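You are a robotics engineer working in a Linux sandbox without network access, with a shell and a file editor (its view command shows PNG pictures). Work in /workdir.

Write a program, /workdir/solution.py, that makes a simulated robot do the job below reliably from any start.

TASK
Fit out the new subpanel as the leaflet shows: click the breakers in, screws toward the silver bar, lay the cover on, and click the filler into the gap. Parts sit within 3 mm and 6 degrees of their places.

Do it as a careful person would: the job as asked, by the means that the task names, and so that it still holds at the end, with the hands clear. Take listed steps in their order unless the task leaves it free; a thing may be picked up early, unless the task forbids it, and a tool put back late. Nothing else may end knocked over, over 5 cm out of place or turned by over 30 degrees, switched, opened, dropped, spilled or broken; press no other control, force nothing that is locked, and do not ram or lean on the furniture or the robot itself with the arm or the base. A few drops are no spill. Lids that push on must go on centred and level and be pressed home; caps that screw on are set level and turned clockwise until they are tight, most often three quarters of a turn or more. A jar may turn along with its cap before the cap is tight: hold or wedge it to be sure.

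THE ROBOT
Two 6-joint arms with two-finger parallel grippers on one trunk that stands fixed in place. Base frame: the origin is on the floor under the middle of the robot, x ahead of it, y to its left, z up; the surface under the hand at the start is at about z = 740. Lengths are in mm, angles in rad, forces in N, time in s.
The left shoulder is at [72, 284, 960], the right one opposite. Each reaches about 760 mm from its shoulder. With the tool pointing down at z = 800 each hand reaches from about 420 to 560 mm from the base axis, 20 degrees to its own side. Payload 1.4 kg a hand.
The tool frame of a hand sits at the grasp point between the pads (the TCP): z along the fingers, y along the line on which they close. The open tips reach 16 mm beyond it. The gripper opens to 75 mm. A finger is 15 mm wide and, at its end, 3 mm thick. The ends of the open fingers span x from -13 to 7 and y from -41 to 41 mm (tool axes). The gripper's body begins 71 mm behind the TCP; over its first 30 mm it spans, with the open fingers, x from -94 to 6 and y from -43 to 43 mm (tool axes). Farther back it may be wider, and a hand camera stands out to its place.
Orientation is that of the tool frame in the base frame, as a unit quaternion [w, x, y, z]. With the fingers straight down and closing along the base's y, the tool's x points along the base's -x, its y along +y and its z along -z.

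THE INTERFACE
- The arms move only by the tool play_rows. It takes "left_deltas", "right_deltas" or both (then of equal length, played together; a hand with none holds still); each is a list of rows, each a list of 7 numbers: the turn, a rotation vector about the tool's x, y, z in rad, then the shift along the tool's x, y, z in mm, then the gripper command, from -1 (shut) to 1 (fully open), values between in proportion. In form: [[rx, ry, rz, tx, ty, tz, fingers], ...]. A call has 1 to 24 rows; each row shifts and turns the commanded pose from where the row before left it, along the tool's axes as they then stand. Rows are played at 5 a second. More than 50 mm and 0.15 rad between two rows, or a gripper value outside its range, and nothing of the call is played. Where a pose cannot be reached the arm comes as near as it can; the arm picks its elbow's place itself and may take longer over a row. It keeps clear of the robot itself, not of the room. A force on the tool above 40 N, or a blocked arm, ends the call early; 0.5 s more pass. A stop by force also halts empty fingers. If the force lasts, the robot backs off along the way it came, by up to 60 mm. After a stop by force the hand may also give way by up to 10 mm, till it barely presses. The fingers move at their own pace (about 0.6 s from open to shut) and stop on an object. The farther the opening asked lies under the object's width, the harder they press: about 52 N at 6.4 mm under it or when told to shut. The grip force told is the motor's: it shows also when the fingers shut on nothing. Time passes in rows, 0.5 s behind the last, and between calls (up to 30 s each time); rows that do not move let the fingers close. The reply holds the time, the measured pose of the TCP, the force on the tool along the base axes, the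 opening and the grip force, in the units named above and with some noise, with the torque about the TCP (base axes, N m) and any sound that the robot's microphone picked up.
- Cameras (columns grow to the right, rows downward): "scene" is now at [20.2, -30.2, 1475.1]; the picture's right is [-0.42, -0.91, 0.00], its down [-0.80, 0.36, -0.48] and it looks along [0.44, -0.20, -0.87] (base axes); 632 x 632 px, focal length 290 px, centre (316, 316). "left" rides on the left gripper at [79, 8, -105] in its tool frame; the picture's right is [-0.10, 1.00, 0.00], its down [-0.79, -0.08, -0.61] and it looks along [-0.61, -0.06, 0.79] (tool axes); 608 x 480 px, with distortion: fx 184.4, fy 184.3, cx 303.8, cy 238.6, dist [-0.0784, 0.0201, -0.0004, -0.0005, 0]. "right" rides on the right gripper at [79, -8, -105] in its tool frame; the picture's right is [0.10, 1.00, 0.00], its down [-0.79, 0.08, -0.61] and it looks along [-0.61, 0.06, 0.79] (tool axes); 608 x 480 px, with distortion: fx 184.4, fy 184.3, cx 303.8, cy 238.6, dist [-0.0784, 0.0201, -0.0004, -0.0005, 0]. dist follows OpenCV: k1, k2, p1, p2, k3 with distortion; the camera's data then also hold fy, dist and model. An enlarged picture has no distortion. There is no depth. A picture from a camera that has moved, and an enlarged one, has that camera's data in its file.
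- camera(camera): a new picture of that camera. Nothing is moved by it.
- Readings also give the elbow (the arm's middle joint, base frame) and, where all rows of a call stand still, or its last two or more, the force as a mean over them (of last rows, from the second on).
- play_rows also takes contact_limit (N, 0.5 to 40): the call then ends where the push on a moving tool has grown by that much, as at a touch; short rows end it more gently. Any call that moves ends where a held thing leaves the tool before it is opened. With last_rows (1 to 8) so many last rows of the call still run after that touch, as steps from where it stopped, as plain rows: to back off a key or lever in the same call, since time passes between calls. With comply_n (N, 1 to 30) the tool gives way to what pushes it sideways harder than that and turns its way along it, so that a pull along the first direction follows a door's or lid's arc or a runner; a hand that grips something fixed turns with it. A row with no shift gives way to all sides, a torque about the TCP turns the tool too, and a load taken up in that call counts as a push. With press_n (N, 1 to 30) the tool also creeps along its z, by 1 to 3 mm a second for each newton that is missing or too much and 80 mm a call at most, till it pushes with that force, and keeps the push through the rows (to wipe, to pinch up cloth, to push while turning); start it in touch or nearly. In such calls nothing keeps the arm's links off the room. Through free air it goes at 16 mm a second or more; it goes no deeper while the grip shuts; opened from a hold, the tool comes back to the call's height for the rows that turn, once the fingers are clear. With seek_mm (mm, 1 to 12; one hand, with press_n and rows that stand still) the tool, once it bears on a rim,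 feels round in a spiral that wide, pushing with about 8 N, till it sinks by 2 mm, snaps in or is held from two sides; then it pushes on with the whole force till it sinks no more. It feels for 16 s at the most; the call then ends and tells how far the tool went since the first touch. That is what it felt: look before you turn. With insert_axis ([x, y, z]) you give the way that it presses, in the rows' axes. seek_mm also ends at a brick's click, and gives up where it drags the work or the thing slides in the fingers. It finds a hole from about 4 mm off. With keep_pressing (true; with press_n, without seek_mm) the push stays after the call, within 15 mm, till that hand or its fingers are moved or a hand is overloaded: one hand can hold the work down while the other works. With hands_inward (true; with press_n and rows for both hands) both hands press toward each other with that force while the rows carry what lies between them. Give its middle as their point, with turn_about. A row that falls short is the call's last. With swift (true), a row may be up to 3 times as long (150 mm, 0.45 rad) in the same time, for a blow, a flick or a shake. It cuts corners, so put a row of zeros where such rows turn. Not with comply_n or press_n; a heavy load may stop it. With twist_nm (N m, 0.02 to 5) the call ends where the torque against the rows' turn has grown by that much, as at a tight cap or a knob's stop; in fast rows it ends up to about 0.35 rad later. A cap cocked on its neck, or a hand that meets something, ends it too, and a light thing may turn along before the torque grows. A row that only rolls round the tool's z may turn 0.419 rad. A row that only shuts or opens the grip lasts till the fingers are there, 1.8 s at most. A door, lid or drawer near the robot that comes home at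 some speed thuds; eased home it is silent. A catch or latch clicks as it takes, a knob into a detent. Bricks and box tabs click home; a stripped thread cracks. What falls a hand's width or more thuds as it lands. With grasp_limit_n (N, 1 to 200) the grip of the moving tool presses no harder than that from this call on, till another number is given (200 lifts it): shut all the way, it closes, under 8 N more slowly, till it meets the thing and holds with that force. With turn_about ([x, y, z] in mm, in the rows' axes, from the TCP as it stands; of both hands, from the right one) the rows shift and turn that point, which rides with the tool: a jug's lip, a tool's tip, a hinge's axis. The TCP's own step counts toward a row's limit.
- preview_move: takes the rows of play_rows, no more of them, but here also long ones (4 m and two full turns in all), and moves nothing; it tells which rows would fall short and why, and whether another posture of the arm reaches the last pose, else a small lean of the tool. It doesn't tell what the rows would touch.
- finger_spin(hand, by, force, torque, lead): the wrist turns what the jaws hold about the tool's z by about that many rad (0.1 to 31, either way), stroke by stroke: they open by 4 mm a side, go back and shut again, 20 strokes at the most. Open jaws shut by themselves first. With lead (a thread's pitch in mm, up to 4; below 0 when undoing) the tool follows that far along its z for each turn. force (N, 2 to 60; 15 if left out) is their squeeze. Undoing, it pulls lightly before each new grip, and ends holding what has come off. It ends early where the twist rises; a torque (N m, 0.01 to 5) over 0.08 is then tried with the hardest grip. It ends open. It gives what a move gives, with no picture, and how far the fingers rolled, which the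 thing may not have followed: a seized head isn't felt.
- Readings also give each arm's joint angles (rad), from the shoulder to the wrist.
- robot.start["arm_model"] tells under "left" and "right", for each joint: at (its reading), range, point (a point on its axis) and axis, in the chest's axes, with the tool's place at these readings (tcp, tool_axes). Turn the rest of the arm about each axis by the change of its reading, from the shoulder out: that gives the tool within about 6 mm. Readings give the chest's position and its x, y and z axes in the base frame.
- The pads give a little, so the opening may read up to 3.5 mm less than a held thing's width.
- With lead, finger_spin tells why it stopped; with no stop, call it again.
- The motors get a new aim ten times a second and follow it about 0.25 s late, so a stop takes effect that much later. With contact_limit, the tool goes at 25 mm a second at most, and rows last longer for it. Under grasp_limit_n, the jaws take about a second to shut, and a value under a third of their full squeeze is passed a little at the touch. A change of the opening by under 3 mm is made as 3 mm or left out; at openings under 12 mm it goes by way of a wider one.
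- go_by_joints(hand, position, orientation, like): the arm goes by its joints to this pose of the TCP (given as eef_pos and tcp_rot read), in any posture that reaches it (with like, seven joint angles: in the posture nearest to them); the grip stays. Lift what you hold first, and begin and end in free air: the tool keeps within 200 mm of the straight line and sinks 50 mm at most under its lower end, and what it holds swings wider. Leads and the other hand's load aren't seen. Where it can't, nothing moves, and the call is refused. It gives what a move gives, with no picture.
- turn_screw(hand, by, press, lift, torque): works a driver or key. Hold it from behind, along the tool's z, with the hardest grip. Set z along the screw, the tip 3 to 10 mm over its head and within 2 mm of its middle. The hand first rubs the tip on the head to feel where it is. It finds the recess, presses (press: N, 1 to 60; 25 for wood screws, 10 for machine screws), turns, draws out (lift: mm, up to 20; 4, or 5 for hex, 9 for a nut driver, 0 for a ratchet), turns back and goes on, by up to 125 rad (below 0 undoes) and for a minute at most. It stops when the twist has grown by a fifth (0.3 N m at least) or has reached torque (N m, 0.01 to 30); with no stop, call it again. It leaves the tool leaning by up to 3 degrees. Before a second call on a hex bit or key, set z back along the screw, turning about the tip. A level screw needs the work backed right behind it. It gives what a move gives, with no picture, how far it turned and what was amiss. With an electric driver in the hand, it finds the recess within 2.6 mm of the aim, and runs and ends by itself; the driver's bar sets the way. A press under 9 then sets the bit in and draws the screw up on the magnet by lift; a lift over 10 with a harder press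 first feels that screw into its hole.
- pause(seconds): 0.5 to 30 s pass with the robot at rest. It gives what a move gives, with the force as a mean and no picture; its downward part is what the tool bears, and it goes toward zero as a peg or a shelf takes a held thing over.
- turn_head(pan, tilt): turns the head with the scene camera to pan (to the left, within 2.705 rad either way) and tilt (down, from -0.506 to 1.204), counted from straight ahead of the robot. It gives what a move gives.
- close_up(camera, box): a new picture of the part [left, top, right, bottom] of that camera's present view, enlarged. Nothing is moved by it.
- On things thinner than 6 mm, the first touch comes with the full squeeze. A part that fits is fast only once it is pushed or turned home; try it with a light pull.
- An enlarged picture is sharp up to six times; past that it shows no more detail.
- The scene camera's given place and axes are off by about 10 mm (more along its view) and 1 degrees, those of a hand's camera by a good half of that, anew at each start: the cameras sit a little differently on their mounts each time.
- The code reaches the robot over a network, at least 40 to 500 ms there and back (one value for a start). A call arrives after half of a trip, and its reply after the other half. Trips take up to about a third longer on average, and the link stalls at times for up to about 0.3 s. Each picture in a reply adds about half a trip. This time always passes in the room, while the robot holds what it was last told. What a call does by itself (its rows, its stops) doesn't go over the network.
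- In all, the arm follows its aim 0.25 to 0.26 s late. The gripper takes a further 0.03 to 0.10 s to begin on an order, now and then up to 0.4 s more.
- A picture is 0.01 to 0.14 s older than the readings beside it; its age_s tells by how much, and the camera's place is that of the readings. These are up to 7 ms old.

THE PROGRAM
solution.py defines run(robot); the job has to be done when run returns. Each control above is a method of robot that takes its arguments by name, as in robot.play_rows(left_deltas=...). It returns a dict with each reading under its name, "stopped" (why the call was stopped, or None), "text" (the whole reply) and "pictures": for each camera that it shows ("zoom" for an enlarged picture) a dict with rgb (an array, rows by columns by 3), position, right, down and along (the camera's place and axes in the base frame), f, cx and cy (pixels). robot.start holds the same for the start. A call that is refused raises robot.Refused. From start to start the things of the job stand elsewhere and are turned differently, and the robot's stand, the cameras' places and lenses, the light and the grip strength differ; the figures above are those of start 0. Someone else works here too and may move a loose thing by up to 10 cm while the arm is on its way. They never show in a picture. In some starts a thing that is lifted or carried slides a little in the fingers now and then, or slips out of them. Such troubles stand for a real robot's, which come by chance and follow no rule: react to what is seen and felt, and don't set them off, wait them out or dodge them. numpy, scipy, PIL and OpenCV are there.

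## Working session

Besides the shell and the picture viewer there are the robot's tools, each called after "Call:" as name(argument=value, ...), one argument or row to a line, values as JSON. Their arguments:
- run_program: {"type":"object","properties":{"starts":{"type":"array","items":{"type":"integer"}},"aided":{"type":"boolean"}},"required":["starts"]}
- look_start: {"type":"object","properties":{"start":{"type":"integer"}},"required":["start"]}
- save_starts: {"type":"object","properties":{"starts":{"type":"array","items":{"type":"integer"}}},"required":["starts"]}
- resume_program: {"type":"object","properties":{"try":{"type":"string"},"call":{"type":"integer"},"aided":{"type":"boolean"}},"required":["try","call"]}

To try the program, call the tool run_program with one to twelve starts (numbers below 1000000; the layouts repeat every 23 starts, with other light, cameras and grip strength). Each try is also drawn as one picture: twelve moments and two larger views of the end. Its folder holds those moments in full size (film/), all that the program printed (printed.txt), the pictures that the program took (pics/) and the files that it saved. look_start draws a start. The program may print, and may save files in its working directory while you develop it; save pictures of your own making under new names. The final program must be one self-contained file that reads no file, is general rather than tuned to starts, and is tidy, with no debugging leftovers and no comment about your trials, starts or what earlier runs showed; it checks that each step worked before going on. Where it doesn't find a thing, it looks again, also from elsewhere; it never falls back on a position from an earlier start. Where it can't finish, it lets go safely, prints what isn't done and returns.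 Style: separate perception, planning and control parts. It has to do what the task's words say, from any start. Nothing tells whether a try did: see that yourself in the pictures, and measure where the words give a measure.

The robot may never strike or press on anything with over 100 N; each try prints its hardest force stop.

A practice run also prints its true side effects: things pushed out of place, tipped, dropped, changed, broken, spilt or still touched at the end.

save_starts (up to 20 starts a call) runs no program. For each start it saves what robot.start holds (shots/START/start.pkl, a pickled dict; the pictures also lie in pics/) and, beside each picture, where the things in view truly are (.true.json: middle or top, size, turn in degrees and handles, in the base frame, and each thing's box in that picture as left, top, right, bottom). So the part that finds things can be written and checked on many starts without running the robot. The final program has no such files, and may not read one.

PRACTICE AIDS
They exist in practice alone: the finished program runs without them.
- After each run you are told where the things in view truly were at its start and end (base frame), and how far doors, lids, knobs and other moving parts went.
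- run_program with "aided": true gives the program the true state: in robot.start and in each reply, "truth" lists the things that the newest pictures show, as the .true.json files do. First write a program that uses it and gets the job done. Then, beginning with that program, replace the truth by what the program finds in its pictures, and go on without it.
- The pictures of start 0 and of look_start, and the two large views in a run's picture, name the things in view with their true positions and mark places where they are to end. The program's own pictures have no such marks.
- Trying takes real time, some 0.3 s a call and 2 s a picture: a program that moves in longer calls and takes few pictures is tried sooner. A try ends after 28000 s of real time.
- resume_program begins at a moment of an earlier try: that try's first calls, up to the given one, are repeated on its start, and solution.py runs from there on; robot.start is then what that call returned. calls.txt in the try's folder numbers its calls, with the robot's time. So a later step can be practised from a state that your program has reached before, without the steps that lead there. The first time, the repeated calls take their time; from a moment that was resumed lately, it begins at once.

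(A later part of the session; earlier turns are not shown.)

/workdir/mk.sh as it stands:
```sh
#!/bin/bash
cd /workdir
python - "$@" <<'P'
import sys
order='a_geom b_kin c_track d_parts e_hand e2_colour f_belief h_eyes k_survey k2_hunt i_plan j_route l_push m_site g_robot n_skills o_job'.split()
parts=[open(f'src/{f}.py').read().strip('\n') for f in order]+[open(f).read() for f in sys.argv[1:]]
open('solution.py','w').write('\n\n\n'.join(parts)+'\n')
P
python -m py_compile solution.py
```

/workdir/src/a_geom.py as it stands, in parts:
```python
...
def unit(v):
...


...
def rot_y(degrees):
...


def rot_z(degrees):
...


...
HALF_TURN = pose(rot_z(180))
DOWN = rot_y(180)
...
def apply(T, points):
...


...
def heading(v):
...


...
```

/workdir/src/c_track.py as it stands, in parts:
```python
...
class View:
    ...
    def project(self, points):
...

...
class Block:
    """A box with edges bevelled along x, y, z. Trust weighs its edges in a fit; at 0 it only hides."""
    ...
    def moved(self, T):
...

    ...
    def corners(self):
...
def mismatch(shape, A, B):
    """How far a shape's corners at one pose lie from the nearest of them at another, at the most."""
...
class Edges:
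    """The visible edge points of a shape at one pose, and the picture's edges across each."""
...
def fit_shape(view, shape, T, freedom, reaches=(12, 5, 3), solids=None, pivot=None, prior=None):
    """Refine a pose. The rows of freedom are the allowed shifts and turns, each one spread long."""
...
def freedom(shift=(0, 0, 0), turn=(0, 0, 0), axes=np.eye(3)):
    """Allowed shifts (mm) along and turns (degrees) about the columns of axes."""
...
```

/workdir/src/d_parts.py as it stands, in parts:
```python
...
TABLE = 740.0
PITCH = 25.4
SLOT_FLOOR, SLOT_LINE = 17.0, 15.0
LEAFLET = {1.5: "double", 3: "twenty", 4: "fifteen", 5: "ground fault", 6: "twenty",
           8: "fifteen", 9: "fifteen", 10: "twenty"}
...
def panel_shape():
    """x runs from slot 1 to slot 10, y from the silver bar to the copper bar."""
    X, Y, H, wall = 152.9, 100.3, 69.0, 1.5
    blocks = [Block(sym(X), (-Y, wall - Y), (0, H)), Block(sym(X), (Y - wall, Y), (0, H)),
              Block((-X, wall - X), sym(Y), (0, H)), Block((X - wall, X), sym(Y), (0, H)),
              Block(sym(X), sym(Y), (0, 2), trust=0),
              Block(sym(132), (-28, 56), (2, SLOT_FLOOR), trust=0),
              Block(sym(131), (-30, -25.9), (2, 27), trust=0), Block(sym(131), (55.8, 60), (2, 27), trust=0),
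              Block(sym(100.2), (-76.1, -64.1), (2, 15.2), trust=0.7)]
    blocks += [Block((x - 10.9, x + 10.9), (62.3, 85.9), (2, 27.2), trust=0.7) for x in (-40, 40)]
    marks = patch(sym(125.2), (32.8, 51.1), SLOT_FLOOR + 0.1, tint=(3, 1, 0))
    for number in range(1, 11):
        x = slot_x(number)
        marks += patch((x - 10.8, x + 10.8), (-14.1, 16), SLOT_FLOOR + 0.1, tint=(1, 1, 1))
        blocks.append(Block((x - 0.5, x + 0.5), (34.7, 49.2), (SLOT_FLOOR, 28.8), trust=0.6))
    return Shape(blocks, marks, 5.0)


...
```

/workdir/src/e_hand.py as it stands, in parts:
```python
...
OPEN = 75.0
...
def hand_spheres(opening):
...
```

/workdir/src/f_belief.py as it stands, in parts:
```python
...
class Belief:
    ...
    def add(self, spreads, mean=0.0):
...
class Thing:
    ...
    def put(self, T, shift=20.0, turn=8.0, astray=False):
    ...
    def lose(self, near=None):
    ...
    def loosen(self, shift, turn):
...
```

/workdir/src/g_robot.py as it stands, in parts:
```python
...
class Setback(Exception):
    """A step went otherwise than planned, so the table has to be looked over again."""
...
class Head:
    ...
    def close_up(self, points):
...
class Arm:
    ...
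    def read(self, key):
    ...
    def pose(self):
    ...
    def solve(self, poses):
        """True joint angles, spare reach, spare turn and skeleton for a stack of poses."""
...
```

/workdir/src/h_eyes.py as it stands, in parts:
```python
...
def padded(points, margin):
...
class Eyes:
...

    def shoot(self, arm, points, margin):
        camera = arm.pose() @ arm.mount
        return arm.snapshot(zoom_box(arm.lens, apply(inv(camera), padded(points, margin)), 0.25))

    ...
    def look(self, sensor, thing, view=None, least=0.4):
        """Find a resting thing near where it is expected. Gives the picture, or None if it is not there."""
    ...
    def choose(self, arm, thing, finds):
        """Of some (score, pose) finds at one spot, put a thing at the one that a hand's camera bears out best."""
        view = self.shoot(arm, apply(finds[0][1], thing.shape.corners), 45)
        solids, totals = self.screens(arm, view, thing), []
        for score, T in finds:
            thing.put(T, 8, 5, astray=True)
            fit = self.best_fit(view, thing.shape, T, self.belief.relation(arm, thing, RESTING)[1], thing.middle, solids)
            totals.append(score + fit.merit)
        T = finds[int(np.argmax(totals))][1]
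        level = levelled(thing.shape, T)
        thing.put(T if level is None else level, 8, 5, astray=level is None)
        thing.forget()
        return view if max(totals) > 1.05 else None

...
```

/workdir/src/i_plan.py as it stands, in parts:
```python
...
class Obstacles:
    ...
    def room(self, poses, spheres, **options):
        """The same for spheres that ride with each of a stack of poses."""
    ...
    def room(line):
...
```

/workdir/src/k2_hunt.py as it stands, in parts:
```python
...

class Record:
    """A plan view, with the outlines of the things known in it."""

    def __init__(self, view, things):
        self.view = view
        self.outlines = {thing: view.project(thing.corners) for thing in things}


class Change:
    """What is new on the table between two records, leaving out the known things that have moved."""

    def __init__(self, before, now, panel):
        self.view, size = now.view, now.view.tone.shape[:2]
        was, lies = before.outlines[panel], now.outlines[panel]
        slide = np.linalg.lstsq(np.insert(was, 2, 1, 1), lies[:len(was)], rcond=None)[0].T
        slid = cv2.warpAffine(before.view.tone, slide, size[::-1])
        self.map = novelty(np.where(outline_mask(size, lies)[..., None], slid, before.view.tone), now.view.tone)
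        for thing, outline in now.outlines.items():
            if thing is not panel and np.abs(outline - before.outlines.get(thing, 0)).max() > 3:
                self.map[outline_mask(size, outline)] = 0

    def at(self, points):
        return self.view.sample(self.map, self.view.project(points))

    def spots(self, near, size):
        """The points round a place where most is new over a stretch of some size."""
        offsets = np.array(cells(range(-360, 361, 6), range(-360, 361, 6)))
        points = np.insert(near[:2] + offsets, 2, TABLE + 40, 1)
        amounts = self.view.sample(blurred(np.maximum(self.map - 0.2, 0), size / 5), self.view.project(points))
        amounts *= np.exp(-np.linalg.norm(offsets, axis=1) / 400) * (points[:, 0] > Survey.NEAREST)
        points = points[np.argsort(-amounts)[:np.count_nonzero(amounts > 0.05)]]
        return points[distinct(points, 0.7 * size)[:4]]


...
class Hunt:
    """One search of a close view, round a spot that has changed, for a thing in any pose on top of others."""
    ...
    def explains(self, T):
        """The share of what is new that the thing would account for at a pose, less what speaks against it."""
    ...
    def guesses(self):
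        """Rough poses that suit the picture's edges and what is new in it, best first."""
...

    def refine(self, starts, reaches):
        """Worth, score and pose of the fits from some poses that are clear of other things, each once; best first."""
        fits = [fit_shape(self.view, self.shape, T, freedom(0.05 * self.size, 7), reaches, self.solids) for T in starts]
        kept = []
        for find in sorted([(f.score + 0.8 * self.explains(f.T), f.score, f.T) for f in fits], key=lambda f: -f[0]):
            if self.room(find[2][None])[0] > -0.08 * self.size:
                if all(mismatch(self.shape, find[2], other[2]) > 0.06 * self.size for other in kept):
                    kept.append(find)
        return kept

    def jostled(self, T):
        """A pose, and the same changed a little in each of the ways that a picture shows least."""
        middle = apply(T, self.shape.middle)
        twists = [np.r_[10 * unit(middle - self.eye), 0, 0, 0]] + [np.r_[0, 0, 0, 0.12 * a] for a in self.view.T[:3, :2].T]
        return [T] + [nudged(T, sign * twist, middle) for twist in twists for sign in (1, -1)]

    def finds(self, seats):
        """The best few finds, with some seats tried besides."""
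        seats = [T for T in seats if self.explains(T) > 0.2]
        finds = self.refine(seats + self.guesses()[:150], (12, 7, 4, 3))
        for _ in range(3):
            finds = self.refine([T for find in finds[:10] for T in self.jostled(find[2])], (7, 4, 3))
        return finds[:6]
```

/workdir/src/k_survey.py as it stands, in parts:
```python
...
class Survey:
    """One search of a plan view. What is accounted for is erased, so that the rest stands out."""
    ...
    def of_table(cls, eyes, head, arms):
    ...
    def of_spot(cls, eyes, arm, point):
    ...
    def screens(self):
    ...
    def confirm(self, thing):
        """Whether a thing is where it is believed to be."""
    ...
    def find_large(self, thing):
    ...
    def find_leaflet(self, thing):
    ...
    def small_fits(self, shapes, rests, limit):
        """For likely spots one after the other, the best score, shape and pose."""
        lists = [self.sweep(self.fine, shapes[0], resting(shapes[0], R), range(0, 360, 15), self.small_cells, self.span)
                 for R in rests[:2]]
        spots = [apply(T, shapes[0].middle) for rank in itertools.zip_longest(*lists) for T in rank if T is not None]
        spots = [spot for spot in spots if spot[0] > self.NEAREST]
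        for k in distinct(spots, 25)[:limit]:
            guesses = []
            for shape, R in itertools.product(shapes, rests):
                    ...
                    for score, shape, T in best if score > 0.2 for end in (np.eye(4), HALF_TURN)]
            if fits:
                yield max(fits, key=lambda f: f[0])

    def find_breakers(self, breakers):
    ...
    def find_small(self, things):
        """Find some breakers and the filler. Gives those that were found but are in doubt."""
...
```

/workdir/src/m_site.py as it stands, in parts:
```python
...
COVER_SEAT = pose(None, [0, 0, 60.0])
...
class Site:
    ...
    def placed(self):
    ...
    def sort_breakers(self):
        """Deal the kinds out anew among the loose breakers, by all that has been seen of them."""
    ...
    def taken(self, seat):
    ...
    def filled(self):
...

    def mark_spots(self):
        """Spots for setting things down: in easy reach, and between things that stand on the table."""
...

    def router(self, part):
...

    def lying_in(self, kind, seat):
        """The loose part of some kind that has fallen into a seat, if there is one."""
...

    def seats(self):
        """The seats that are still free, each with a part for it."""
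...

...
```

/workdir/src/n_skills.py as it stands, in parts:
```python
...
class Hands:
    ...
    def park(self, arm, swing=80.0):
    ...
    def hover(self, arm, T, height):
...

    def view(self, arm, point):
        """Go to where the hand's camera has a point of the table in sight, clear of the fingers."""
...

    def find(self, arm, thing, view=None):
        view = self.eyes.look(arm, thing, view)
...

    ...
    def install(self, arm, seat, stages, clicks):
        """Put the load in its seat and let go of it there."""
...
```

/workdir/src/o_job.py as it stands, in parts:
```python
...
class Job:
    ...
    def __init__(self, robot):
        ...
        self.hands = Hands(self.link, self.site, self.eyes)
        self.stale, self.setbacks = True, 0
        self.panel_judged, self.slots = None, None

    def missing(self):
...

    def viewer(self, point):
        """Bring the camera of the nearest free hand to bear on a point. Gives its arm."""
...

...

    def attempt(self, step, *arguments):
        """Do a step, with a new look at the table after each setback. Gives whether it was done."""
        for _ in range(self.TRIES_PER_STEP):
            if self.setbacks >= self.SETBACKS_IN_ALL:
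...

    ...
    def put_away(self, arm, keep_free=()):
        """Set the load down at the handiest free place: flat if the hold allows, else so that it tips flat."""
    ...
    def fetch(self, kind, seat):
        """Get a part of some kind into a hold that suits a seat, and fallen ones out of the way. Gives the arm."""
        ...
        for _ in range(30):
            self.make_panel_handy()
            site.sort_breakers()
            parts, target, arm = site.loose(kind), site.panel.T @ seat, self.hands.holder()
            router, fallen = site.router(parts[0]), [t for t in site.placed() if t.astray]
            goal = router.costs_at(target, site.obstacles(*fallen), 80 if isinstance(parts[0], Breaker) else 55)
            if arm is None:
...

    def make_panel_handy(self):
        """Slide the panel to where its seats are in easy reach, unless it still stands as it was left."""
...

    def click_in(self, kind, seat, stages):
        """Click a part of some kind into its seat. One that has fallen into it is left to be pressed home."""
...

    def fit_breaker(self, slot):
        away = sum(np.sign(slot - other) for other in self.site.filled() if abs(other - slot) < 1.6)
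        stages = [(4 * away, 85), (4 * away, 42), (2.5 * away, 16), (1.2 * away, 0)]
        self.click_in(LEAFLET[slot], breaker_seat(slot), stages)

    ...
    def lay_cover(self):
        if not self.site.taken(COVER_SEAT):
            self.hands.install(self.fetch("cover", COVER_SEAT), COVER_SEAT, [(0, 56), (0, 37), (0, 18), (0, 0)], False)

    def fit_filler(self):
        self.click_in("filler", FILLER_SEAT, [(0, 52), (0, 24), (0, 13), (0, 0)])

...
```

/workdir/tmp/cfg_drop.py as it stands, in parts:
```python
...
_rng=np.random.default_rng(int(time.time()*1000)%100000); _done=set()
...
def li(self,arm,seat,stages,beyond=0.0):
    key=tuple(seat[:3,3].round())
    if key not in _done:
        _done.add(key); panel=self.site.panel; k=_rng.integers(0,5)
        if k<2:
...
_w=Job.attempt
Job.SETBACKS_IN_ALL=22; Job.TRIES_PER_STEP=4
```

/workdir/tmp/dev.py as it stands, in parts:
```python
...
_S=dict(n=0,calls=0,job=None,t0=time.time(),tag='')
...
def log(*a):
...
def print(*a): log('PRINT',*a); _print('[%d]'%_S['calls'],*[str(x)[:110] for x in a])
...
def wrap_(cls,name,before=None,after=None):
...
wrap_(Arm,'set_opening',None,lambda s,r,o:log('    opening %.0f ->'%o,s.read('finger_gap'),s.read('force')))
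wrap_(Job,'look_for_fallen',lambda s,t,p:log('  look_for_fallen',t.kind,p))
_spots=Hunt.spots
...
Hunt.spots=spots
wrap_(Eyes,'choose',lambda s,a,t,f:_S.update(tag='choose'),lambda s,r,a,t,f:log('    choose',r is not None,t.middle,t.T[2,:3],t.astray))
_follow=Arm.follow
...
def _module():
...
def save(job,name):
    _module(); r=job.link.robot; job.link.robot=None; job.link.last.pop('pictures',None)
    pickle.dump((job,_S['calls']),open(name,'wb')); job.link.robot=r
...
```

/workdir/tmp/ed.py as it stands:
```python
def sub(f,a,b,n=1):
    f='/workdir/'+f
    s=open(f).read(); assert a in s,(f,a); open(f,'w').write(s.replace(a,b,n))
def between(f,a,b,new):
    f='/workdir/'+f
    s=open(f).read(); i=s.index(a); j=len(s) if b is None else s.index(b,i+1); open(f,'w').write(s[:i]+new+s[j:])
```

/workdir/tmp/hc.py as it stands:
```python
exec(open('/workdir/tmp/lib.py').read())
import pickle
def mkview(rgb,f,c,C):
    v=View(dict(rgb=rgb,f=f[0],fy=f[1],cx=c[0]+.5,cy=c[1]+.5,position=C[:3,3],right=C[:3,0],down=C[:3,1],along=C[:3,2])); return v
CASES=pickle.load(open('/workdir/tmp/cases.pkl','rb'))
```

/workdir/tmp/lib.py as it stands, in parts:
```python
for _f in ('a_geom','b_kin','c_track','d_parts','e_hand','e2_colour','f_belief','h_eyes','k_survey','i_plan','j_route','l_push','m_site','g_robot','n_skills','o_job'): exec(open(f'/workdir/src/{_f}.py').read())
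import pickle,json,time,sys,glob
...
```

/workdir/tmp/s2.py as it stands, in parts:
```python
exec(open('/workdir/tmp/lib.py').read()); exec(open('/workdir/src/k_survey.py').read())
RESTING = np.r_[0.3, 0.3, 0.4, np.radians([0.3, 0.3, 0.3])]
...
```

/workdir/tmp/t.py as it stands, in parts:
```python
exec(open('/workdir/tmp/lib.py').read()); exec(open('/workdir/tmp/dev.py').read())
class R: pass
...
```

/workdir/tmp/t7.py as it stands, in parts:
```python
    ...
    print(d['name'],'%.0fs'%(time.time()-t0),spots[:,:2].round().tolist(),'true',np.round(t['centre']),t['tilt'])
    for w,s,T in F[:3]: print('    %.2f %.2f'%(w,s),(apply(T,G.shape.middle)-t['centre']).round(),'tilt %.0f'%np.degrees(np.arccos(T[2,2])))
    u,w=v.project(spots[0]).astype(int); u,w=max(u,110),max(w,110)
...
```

View /workdir/tmp/a.png

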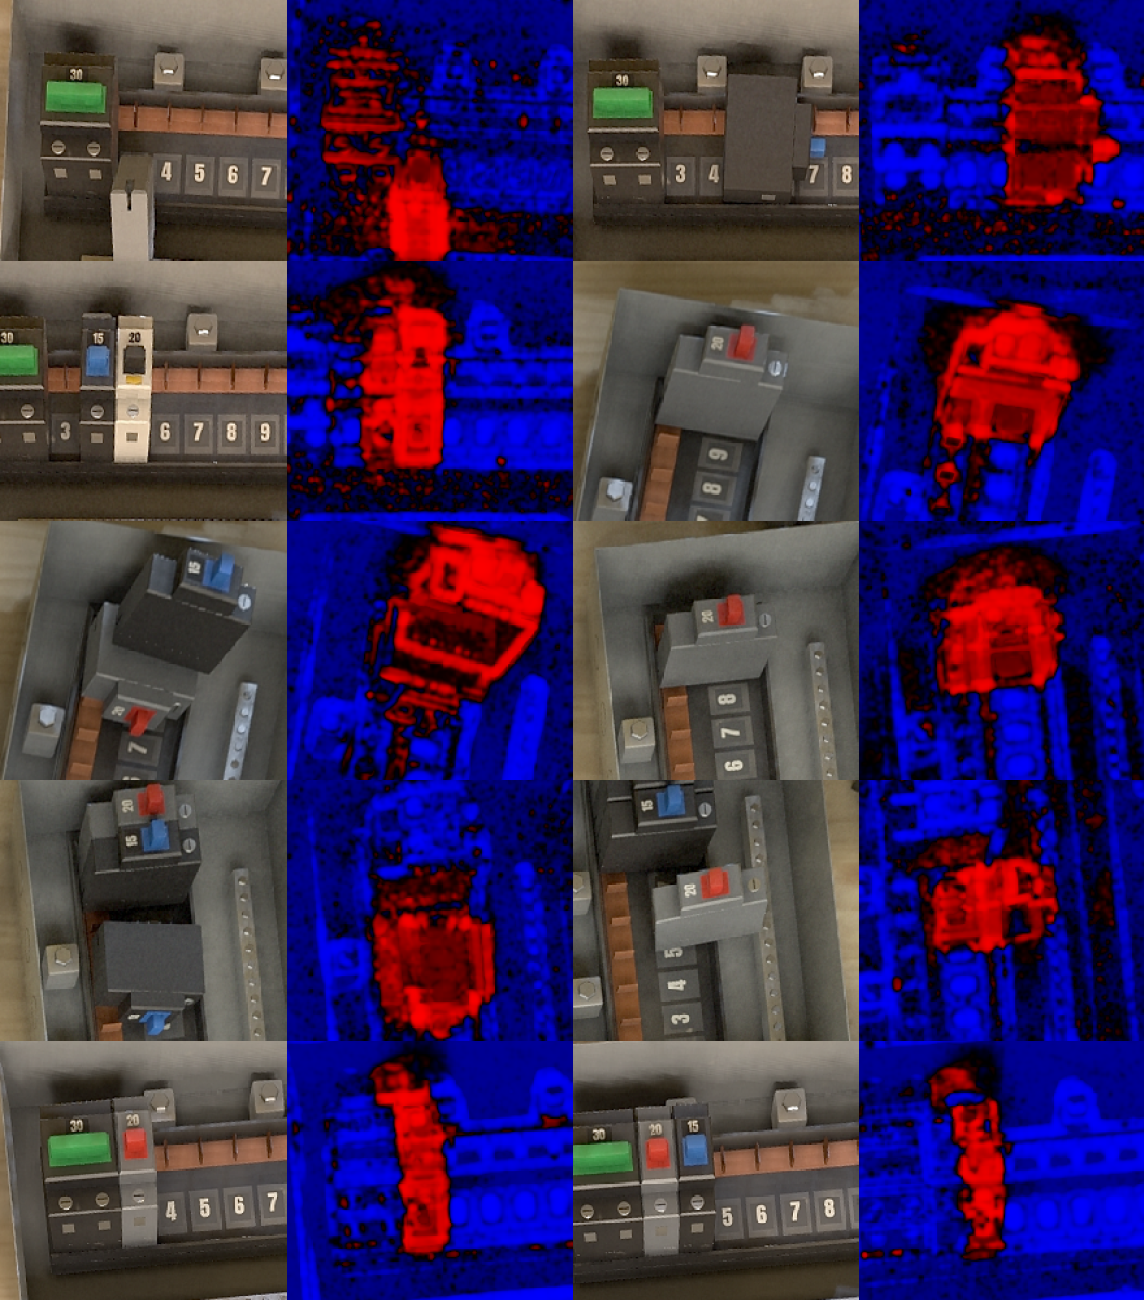

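```bash
cd /workdir && sed -i "s/'k_survey','i_plan'/'k_survey','k2_hunt','i_plan'/" tmp/lib.py && python tmp/t7.py
```

```text
3_178 10s [[436.0, 23.0], [580.0, -325.0], [502.0, 65.0]] true [419.  12. 787.] 138
    1.20 0.85 [-1.  6.  4.] tilt 139
    1.19 0.84 [ 6.  7. -7.] tilt 139
    1.15 0.80 [-2.  6. 10.] tilt 138
3_209 10s [[534.0, -40.0], [390.0, -370.0], [456.0, -40.0]] true [499. -60. 776.] 90
    1.28 0.75 [ 4.  7. -1.] tilt 95
    1.27 0.72 [-4.  7. 10.] tilt 93
    1.26 0.72 [-1.  7.  5.] tilt 92
3_260 10s [[508.0, -24.0], [316.0, -282.0], [586.0, -24.0], [262.0, 198.0]] true [499. -39. 795.] 0
    1.33 0.76 [-49.  21.  71.] tilt 139
    1.31 0.75 [-41.  21.  59.] tilt 140
    1.31 0.75 [-45.  21.  65.] tilt 139
5_24 11s [[590.0, -240.0], [362.0, 60.0], [530.0, -192.0]] true [ 570. -233.  795.] 0
    1.34 0.79 [-7.  3.  6.] tilt 2
    1.26 0.70 [-8.  4.  7.] tilt 2
    1.25 0.69 [-13.   6.  14.] tilt 3
5_132 12s [[597.0, -269.0], [483.0, -539.0], [537.0, -221.0], [333.0, 49.0]] true [ 548. -247.  823.] 11
    1.31 0.78 [-4.  1.  2.] tilt 11
    1.28 0.75 [ 1. -2. -4.] tilt 12
    1.21 0.68 [-5.  1.  4.] tilt 11
8_18 11s [[477.0, -170.0], [363.0, -350.0], [417.0, -122.0]] true [ 457. -179.  794.] 0
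    1.30 0.77 [-2. 11.  5.] tilt 2
    1.24 0.72 [1. 9. 0.] tilt 2
    1.21 0.68 [-5. 12.  9.] tilt 2
8_82 12s [[373.0, -174.0], [451.0, -168.0]] true [ 381. -186.  776.] 90
    1.36 0.77 [ 3.  5. -8.] tilt 93
    1.36 0.76 [-1.  7.  0.] tilt 88
    1.30 0.69 [-6.  9. 10.] tilt 87
8_127 11s [[384.0, -211.0]] true [ 372. -214.  801.] 13
    1.32 0.79 [-4.  8.  3.] tilt 13
    1.26 0.74 [ 1.  6. -5.] tilt 13
    1.24 0.71 [-7. 10.  9.] tilt 14
9_275 10s [[464.0, -11.0], [536.0, 19.0]] true [448. -16. 795.] 0
    1.34 0.80 [ 2.  7. 14.] tilt 97
    1.34 0.83 [-4.  8. -6.] tilt 156
    1.33 0.81 [-5.  5. -6.] tilt 163
9_554 11s [[465.0, -40.0], [537.0, -10.0]] true [450. -41. 795.] 0
    1.39 0.78 [9. 7. 5.] tilt 97
    1.39 0.80 [15.  6. -3.] tilt 96
    1.39 0.80 [-4.  5. -4.] tilt 156
```

```bash
cd /workdir && cat > tmp/e1.py <<'E'
exec(open('tmp/ed.py').read())
between('src/k2_hunt.py','    def refine(self','    def jostled','''    def refine(self, starts, reaches, apart):
        """The worth and pose of the fits from some poses that are clear of other things and lie apart; best first."""
        fits = [fit_shape(self.view, self.shape, T, freedom(0.05 * self.size, 7), reaches, self.solids) for T in starts]
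        kept = []
        for worth, T in sorted([(self.worth(f), f.T) for f in fits], key=lambda find: -find[0]):
            if self.room(T[None])[0] > -0.08 * self.size:
                if all(mismatch(self.shape, T, other) > apart * self.size for _, other in kept):
                    kept.append((worth, T))
        return kept

    def worth(self, fit):
        return fit.score + 0.8 * self.explains(fit.T)

''')
between('src/k2_hunt.py','    def finds(self',None,'''    def finds(self, seats):
        """The worth and pose of the best few finds. One in a seat is likelier, since things are let down over them."""
        finds = self.refine(self.guesses()[:150], (12, 7, 4, 3), 0.06)
        for apart in (0.06, 0.06, 0.12):
            finds = self.refine([P for _, T in finds[:12] for P in self.jostled(T)], (7, 4, 3), apart)
        seated = [fit_shape(self.view, self.shape, T, freedom(1.5, 1.5), (7, 4, 3), self.solids)
                  for T in seats if self.explains(T) > 0.2]
        finds += [(self.worth(fit) + 0.15, fit.T) for fit in seated]
        return sorted([find for find in finds if find[0] > 0.9], key=lambda find: -find[0])[:8]
''')
s=open('tmp/t7.py').read().replace("for w,s,T in F[:3]: print('    %.2f %.2f'%(w,s),","for w,T in F[:4]: print('    %.2f'%w,").replace("F[0][2]","F[0][1]").replace("np.arccos(T[2,2])))","np.arccos(T[2,2])),end=' |')\n    print()")
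open('tmp/t7.py','w').write(s)
E
python tmp/e1.py; python tmp/t7.py
```

```text
3_178 11s [[436.0, 23.0], [580.0, -325.0], [502.0, 65.0]] true [419.  12. 787.] 138
    1.20 [-1.  6.  4.] tilt 139 |    1.13 [ 5.  7. -5.] tilt 144 |    1.07 [ 4.  6. 17.] tilt 151 |    1.07 [12.  6.  4.] tilt 152 |
3_209 10s [[534.0, -40.0], [390.0, -370.0], [456.0, -40.0]] true [499. -60. 776.] 90
    1.28 [ 4.  7. -1.] tilt 95 |    1.27 [-4.  7. 10.] tilt 93 |    1.21 [-10.   9.  20.] tilt 104 |    1.21 [-0.  7.  4.] tilt 101 |
3_260 10s [[508.0, -24.0], [316.0, -282.0], [586.0, -24.0], [262.0, 198.0]] true [499. -39. 795.] 0
    1.33 [-49.  21.  71.] tilt 139 |    1.31 [-41.  21.  59.] tilt 140 |    1.27 [-48.  22.  62.] tilt 146 |    1.27 [10.  5. -4.] tilt 95 |
5_24 11s [[590.0, -240.0], [362.0, 60.0], [530.0, -192.0]] true [ 570. -233.  795.] 0
    1.43 [-2.  2.  0.] tilt 1 |    1.34 [-7.  3.  6.] tilt 2 |    1.32 [-2.  2.  0.] tilt 1 |    1.25 [-13.   6.  14.] tilt 3 |
5_132 13s [[597.0, -269.0], [483.0, -539.0], [537.0, -221.0], [333.0, 49.0]] true [ 548. -247.  823.] 11
    1.31 [-4.  1.  2.] tilt 11 |    1.10 [-12.   1.  11.] tilt 16 |    1.08 [ 0. -3. -4.] tilt 18 |    1.05 [ 5. -3. -8.] tilt 97 |
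8_18 12s [[477.0, -170.0], [363.0, -350.0], [417.0, -122.0]] true [ 457. -179.  794.] 0
    1.39 [1. 9. 0.] tilt 1 |    1.30 [-3. 11.  6.] tilt 2 |    1.29 [ 1. 10.  0.] tilt 1 |    1.18 [-3. 11.  9.] tilt 117 |
8_82 13s [[373.0, -174.0], [451.0, -168.0]] true [ 381. -186.  776.] 90
    1.36 [ 3.  5. -8.] tilt 93 |    1.35 [-2.  7.  2.] tilt 88 |    1.19 [-2.  8.  4.] tilt 102 |    1.17 [-6. 10. 14.] tilt 104 |
8_127 12s [[384.0, -211.0]] true [ 372. -214.  801.] 13
    1.32 [-4.  8.  3.] tilt 13 |    1.24 [ 0.  7. -1.] tilt 131 |    1.22 [-10.  11.  19.] tilt 132 |    1.19 [-5.  9.  9.] tilt 133 |
9_275 12s [[464.0, -11.0], [536.0, 19.0]] true [448. -16. 795.] 0
    1.40 [ 8.  6. -1.] tilt 1 |    1.37 [-8.  7. -2.] tilt 159 |    1.36 [ 8.  6. -1.] tilt 0 |    1.34 [9. 7. 0.] tilt 105 |
9_554 12s [[465.0, -40.0], [537.0, -10.0]] true [450. -41. 795.] 0
    1.44 [ 9.  6. -1.] tilt 1 |    1.40 [ 9.  6. -1.] tilt 1 |    1.39 [9. 7. 5.] tilt 97 |    1.39 [-4.  5. -4.] tilt 156 |
```

```bash
cd /workdir && cat > tmp/e1.py <<'E'
exec(open('tmp/ed.py').read())
# --- records
between('src/k2_hunt.py','class Record:','class Change:','''class Record:
    """A plan view, with the things known in it."""

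    def __init__(self, view, things):
        self.view, self.states = view, {thing: (thing.shape, thing.T) for thing in things}
        self.outlines = {thing: view.project(thing.corners) for thing in things}

    def shows(self, thing):
        """Whether it still shows a thing as that is now."""
        shape, T = self.states[thing]
        return shape is thing.shape and mismatch(shape, T, thing.T) < 10


''')
# --- survey: nothing lies within another thing
sub('src/k_survey.py','''            if fits:
                yield max(fits, key=lambda f: f[0])
''','''            fits = [(score, T, shape) for score, T, shape in fits if self.eyes.is_free(apply(T, shape.middle))]
            if fits:
                yield max(fits, key=lambda f: f[0])
''')
sub('src/h_eyes.py','''    def shoot(self''','''    def is_free(self, point):
        """Whether a point of the table lies outside the footprints of all known things."""
        return all(cv2.pointPolygonTest(cv2.convexHull(t.corners[:, :2].astype(np.float32)), point[:2].tolist(), True) < -6
                   for t in self.things if t.anchor is not None)

    def shoot(self''')
sub('src/h_eyes.py','Of some (score, pose) finds','Of some (worth, pose) finds')
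sub('src/h_eyes.py','for score, T in finds:','for worth, T in finds:')
sub('src/h_eyes.py','totals.append(score + fit.merit)','totals.append(worth + fit.merit)')
sub('src/h_eyes.py','max(totals) > 1.05','max(totals) > 1.55')
# --- site
sub('src/d_parts.py','PITCH = 25.4\n','PITCH, HALF_FIN = 25.4, 0.5\n')
sub('src/d_parts.py','Block((x - 0.5, x + 0.5), (34.7','Block((x - HALF_FIN, x + HALF_FIN), (34.7')
between('src/m_site.py','    def lying_in','    def seats','')
sub('src/m_site.py','''    def mark_spots''','''    def room_to_lie(self, part):
        """A measure of the room that a part has at a stack of poses. The panel's fins go into a breaker."""
        blocks = [b.moved(self.panel.T) for b in self.panel.shape.blocks if b.half[0] > HALF_FIN + 0.1]
        obstacles, body = self.obstacles(self.panel, more=blocks), filled(part.shape, 20)
        return lambda poses: obstacles.room(poses, body)

    def mark_spots''')
# --- hands
between('src/n_skills.py','    def view(self','    def find(self','''    def lookout(self, arm, point):
        """A pose from which the hand's camera has a point of the table in sight, clear of the fingers; or None."""
        turns = [rot_z(heading(point - arm.kin.base)) @ rot_y(-tilt) @ DOWN for tilt in range(0, 61, 10)]
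        poses = np.array([pose(R, point - R @ (arm.mount[:3, 3] + distance * unit([-0.15, 0, 1])))
                          for distance in range(320, 900, 60) for R in turns])
        _, reach, turn, _ = arm.solve(poses)
        good = (reach > 10) & (turn > 0.25) & (self.site.obstacles().room(poses, hand_spheres(OPEN), cap=60) > 50)
        return poses[good.argmax()] if good.any() else None

    def view(self, arm, point):
        lookout = self.lookout(arm, point)
        if lookout is None:
            raise Setback(f"the {arm.side} hand gets no view of the table")
        arm.opening = OPEN
        self.hover(arm, lookout, 0)

''')
# --- job
between('src/o_job.py','    def viewer(self','    def attempt','''    def fallen(self):
        return [t for t in self.site.placed() if t.astray]

    def viewer(self, point):
        """Bring the handiest hand's camera to bear on a point. Gives its arm, or None if neither can see it."""
        for arm in sorted(self.arms, key=lambda a: (a.load is not None, np.linalg.norm(point - a.kin.base))):
            if self.hands.lookout(arm, point) is not None:
                if arm.load is not None:
                    self.put_away(arm)
                self.hands.view(arm, point)
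                return arm
        return None

    def search(self, survey):
        """Find the small things that are missing, and check doubtful finds from close by."""
        for thing in survey.find_small(self.missing()):
            arm = self.viewer(thing.middle)
            if arm is None or self.eyes.look(arm, thing, least=0.53) is None:
                thing.lose()

    def look_near(self, point):
        """Search round a point of the table with a hand's camera."""
        point = np.r_[point[:2], TABLE]
        arm = self.viewer(point)
        if arm is not None:
            self.search(Survey.of_spot(self.eyes, arm, point))

    def look_for_fallen(self, thing, plan):
        """Search for a thing that does not lie flat on the table, where a plan view differs from the one on record."""
        site = self.site
        change = Change(self.record, Record(plan, site.placed()), site.panel)
        seats = [site.panel.T @ seat @ end for part, seat in site.seats() if part.shape is thing.shape
                 for end in (np.eye(4), HALF_TURN)]
        for spot in change.spots(thing.lost_near, thing.shape.size):
            self.park_hands()
            picture = self.head.close_up(padded(spot[None], thing.shape.size))
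            solids = self.eyes.screens(self.head, picture, thing)
            finds = Hunt(picture, change, spot, thing, solids, site.room_to_lie(thing)).finds(seats)
            if finds:
                thing.put(finds[0][1], astray=True)
                arm = self.viewer(thing.middle)
                if arm is not None:
                    self.eyes.look(arm, site.panel)
                    view = self.eyes.choose(arm, thing, finds)
                    if view and self.eyes.look(self.head, thing, picture) and self.eyes.look(arm, thing, view):
                        return
                thing.lose()

    def park_hands(self):
        for arm in self.arms:
            self.hands.park(arm, (80, 80, 95, 65)[self.tries % 4])

    def look_round(self):
        """Take the hands out of the way and find out where everything is."""
        site = self.site
        lost = lambda: [t for t in self.missing() if t.lost_near is not None]
        self.park_hands()
        survey = Survey.of_table(self.eyes, self.head, self.arms)
        for thing in site.placed():
            thing.loosen(4, 3)
            if not survey.confirm(thing):
                thing.lose(thing.middle)
        if site.leaflet in self.missing():
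            survey.find_leaflet(site.leaflet)
        for thing in (site.panel, site.cover):
            if thing in self.missing():
                survey.find_large(thing)
        if site.cover in lost() and site.panel.anchor is not None and self.record:
            self.look_for_fallen(site.cover, survey.view)
        if not {site.leaflet, site.panel, site.cover} & {*self.missing()}:
            self.search(survey)
            for thing in lost() if self.record else ():
                self.look_for_fallen(thing, survey.view)
            for point in [t.lost_near for t in lost()] + self.SEARCH_POINTS:
                if self.missing():
                    self.look_near(point)
        if lost() or {site.leaflet, site.panel, site.cover} & {*self.missing()}:
            raise Setback("not found: " + ", ".join(t.kind for t in self.missing()))
        if not self.fallen():
            self.record = Record(survey.view, site.placed())
        self.stale = False

''')
sub('src/o_job.py','self.stale, self.setbacks = True, 0\n        self.panel_judged, self.slots = None, None','self.stale, self.setbacks, self.tries = True, 0, 0\n        self.record, self.panel_judged, self.slots = None, None, None')
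sub('src/o_job.py','for _ in range(self.TRIES_PER_STEP):','for self.tries in range(self.TRIES_PER_STEP):')
sub('src/o_job.py','''            self.make_panel_handy()
            site.sort_breakers()
''','''            self.make_panel_handy()
            if not self.fallen() and not self.record.shows(site.panel):
                self.look_round()
            site.sort_breakers()
''')
sub('src/o_job.py','site.router(parts[0]), [t for t in site.placed() if t.astray]','site.router(parts[0]), self.fallen()')
between('src/o_job.py','    def click_in','    def fit_breaker','''    def fit(self, kind, seat, stages, clicks=True):
        if not self.site.taken(seat):
            self.hands.install(self.fetch(kind, seat), seat, stages, clicks)

''')
sub('src/o_job.py','self.click_in(LEAFLET','self.fit(LEAFLET')
sub('src/o_job.py','self.click_in("filler"','self.fit("filler"')
sub('src/o_job.py','''        if not self.site.taken(COVER_SEAT):
            self.hands.install(self.fetch("cover", COVER_SEAT), COVER_SEAT, [(0, 56), (0, 37), (0, 18), (0, 0)], False)''','''        self.fit("cover", COVER_SEAT, [(0, 56), (0, 37), (0, 18), (0, 0)], clicks=False)''')
# --- dev harness
between('tmp/dev.py',"wrap_(Job,'look_for_fallen'","wrap_(Eyes,'choose'",'''wrap_(Job,'look_for_fallen',lambda s,t,p:(_S.update(hunted=t),log('  look_for_fallen',t.kind,t.lost_near)))
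_finds=Hunt.finds
def finds(self,seats):
    t0=time.time(); job=_S['job']; r=_finds(self,seats); _S['n']+=1; kind=_S['hunted'].kind
    t=job.link.last.get('truth') or []; t=t['things'] if isinstance(t,dict) else t; t=[x for x in t if 'centre' in x and kind.split()[0] in x['name']]
    v=self.change.view
    pickle.dump(dict(rgb=self.view.rgb,f=self.view.f,centre=self.view.centre,cam=self.view.T,kind=kind,solids=self.solids,spot=self.spot,truth=t,seats=seats,map=(self.change.map*127).astype(np.int8),plan=(v.f,v.centre,v.T),
        blocks=[(b.low,b.high,x.T@b.frame) for x in job.site.placed() for b in x.shape.blocks],found=r),open('h%03d.pkl'%_S['n'],'wb'))
    im=(255*(self.view.rgb/255.)**.7).astype(np.uint8).copy()
    for fs,c in zip(r,((0,255,0),)):
        for p in Edges(self.view,self.shape,fs[1],3,self.solids).pixels: cv2.circle(im,tuple(np.round(p*16).astype(int)),12,c,-1,cv2.LINE_AA,4)
    cv2.imwrite('n%03d.jpg'%_S['n'],im[:,:,::-1],[1,80])
    t=min(t,key=lambda x:np.linalg.norm(np.array(x['centre'])-self.spot),default=None)
    log('    hunt #%d %.0fs'%(_S['n'],time.time()-t0),self.spot[:2].round(),t and 'T:%s t%.0f'%(np.round(t['centre']),t['tilt']),*['| %.2f %s t%.0f'%(w,apply(T,self.shape.middle).round(),np.degrees(np.arccos(T[2,2]))) for w,T in r[:3]]); return r
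Hunt.finds=finds
''')
sub('tmp/dev.py',"log('    choose',r is not None,t.middle,t.T[2,:3],t.astray)","log('    choose',r is not None,t.middle,'t%.0f'%np.degrees(np.arccos(min(t.T[2,2],1))),t.astray)")
sub('tmp/dev.py',"    _module(); r=job.link.robot; job.link.robot=None;","    _module(); r=job.link.robot; job.link.robot=None; [os.remove(f) for f in os.listdir('.') if f.startswith('ck_secure')];")
E
python tmp/e1.py; grep -n "lost_near" src/*.py | cut -c1-160; du -sh runs; df -h . | tail -1; ls -la runs/031_start9/*.pkl | head -3
```

```text
src/f_belief.py:44:        self.part, self.anchor, self.lost_near, self.astray = belief.add(np.zeros(6)), None, None, False
src/f_belief.py:54:        self.anchor, self.lost_near = None, self.lost_near if near is None else near
src/o_job.py:55:        for spot in change.spots(thing.lost_near, thing.shape.size):
src/o_job.py:77:        lost = lambda: [t for t in self.missing() if t.lost_near is not None]
src/o_job.py:95:            for point in [t.lost_near for t in lost()] + self.SEARCH_POINTS:
src/o_job.py:141:        self.look_near(part.lost_near)
6.3G	runs
/dev/vda        252G  7.8G   74G  10% /
-rw-r--r-- 1 agent agent 22231121 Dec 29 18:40 runs/031_start9/ck_clear_hands.pkl
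-rw-r--r-- 1 agent agent 22231121 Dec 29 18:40 runs/031_start9/ck_fit_breaker1.5.pkl
-rw-r--r-- 1 agent agent 22231121 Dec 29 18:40 runs/031_start9/ck_fit_breaker10.pkl
```

```bash
cd /workdir && rm -f runs/0[0-2]*/ck_*.pkl runs/03[01]*/ck_*.pkl && python - <<'E'
s=open('tmp/cfg_drop.py').read()
s=s.replace("    if key not in _done:\n","    if key not in _done and isinstance(arm.load,Breaker) and _rng.random()<.45: _done.add(key)\n    if key not in _done:\n").replace("k=_rng.integers(0,5)","k=_rng.integers(-1,5)").replace("SETBACKS_IN_ALL=22","SETBACKS_IN_ALL=18")
open('tmp/cfg_drop.py','w').write(s)
E
cp tmp/cfg_drop.py tmp/cfg.py; ./mk.sh tmp/dev.py tmp/cfg.py; timeout 500 python tmp/off.py 3 2>&1 | tail -15 | cut -c1-200
```

```text
LAYOUT 3 [591. -60.] [471. -60.] 1s
   push panel right at [ -1. -86.  58.] elev 85 [591. -60.] -> [477. -53.] -94 0.1s
   push cover left at [51. 18. 14.] elev 38 [789. 340.] -> [717. 295.] 141 0.5s
   push cover left at [120.  21.   9.] elev 70 [717. 295.] -> [635. 331.] 142 0.4s
   cover goal 0.9 total 3.0 lN+33 lN-33 1s
   filler goal 0.7 total 0.9 rN-12 0s
```

```bash
cd /workdir; cat mk.sh; cat tmp/cfg.py; wc -l src/*; ls runs | tail -8; df -h . | tail -1
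```

```text
#!/bin/bash
cd /workdir
python - "$@" <<'P'
import sys
order='a_geom b_kin c_track d_parts e_hand e2_colour f_belief h_eyes k_survey k2_hunt i_plan j_route l_push m_site g_robot n_skills o_job'.split()
parts=[open(f'src/{f}.py').read().strip('\n') for f in order]+[open(f).read() for f in sys.argv[1:]]
open('solution.py','w').write('\n\n\n'.join(parts)+'\n')
P
python -m py_compile solution.py
# deliberate drops over the panel, once for each seat
_rng=np.random.default_rng(int(time.time()*1000)%100000); _done=set()
_li=Hands.lower_into
def li(self,arm,seat,stages,beyond=0.0):
    key=tuple(seat[:3,3].round())
    if key not in _done and isinstance(arm.load,Breaker) and _rng.random()<.45: _done.add(key)
    if key not in _done:
        _done.add(key); panel=self.site.panel; k=_rng.integers(-1,5)
        if k<2:
            off=np.array([_rng.uniform(-30,30),_rng.uniform(-50,50),_rng.uniform(95,150)]); self.hover(arm,panel.T@shifted(seat,off*[1,1,0]+[0,0,90])@inv(arm.hold),off[2]-90)
        else:
            off=stages[k-2]; _li(self,arm,seat,stages[:k-1])
        log('  DROP',arm.load.kind,off)
        g=min(2*(arm.grasp.width+10)/OPEN-1,1); self.link.call('play_rows',**{arm.side+'_deltas':[[0.0]*6+[g]]*4})
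        lost,arm.load,arm.opening=arm.load,None,arm.grasp.opening; lost.lose(arm.pose()[:3,3]); raise Setback('dropped '+lost.kind)
    return _li(self,arm,seat,stages,beyond)
Hands.lower_into=li
_w=Job.attempt
Job.SETBACKS_IN_ALL=18; Job.TRIES_PER_STEP=4
   112 src/a_geom.py
    96 src/b_kin.py
   374 src/c_track.py
    94 src/d_parts.py
    43 src/e2_colour.py
    52 src/e_hand.py
   116 src/f_belief.py
   227 src/g_robot.py
   121 src/h_eyes.py
    79 src/i_plan.py
   223 src/j_route.py
   129 src/k2_hunt.py
   184 src/k_survey.py
   106 src/l_push.py
   181 src/m_site.py
   276 src/n_skills.py
   271 src/o_job.py
  2684 total
030_start7
031_start3
031_start5
031_start8
031_start9
032_start3
033_start3
034_start3
/dev/vda        252G  4.3G   77G   6% /
```

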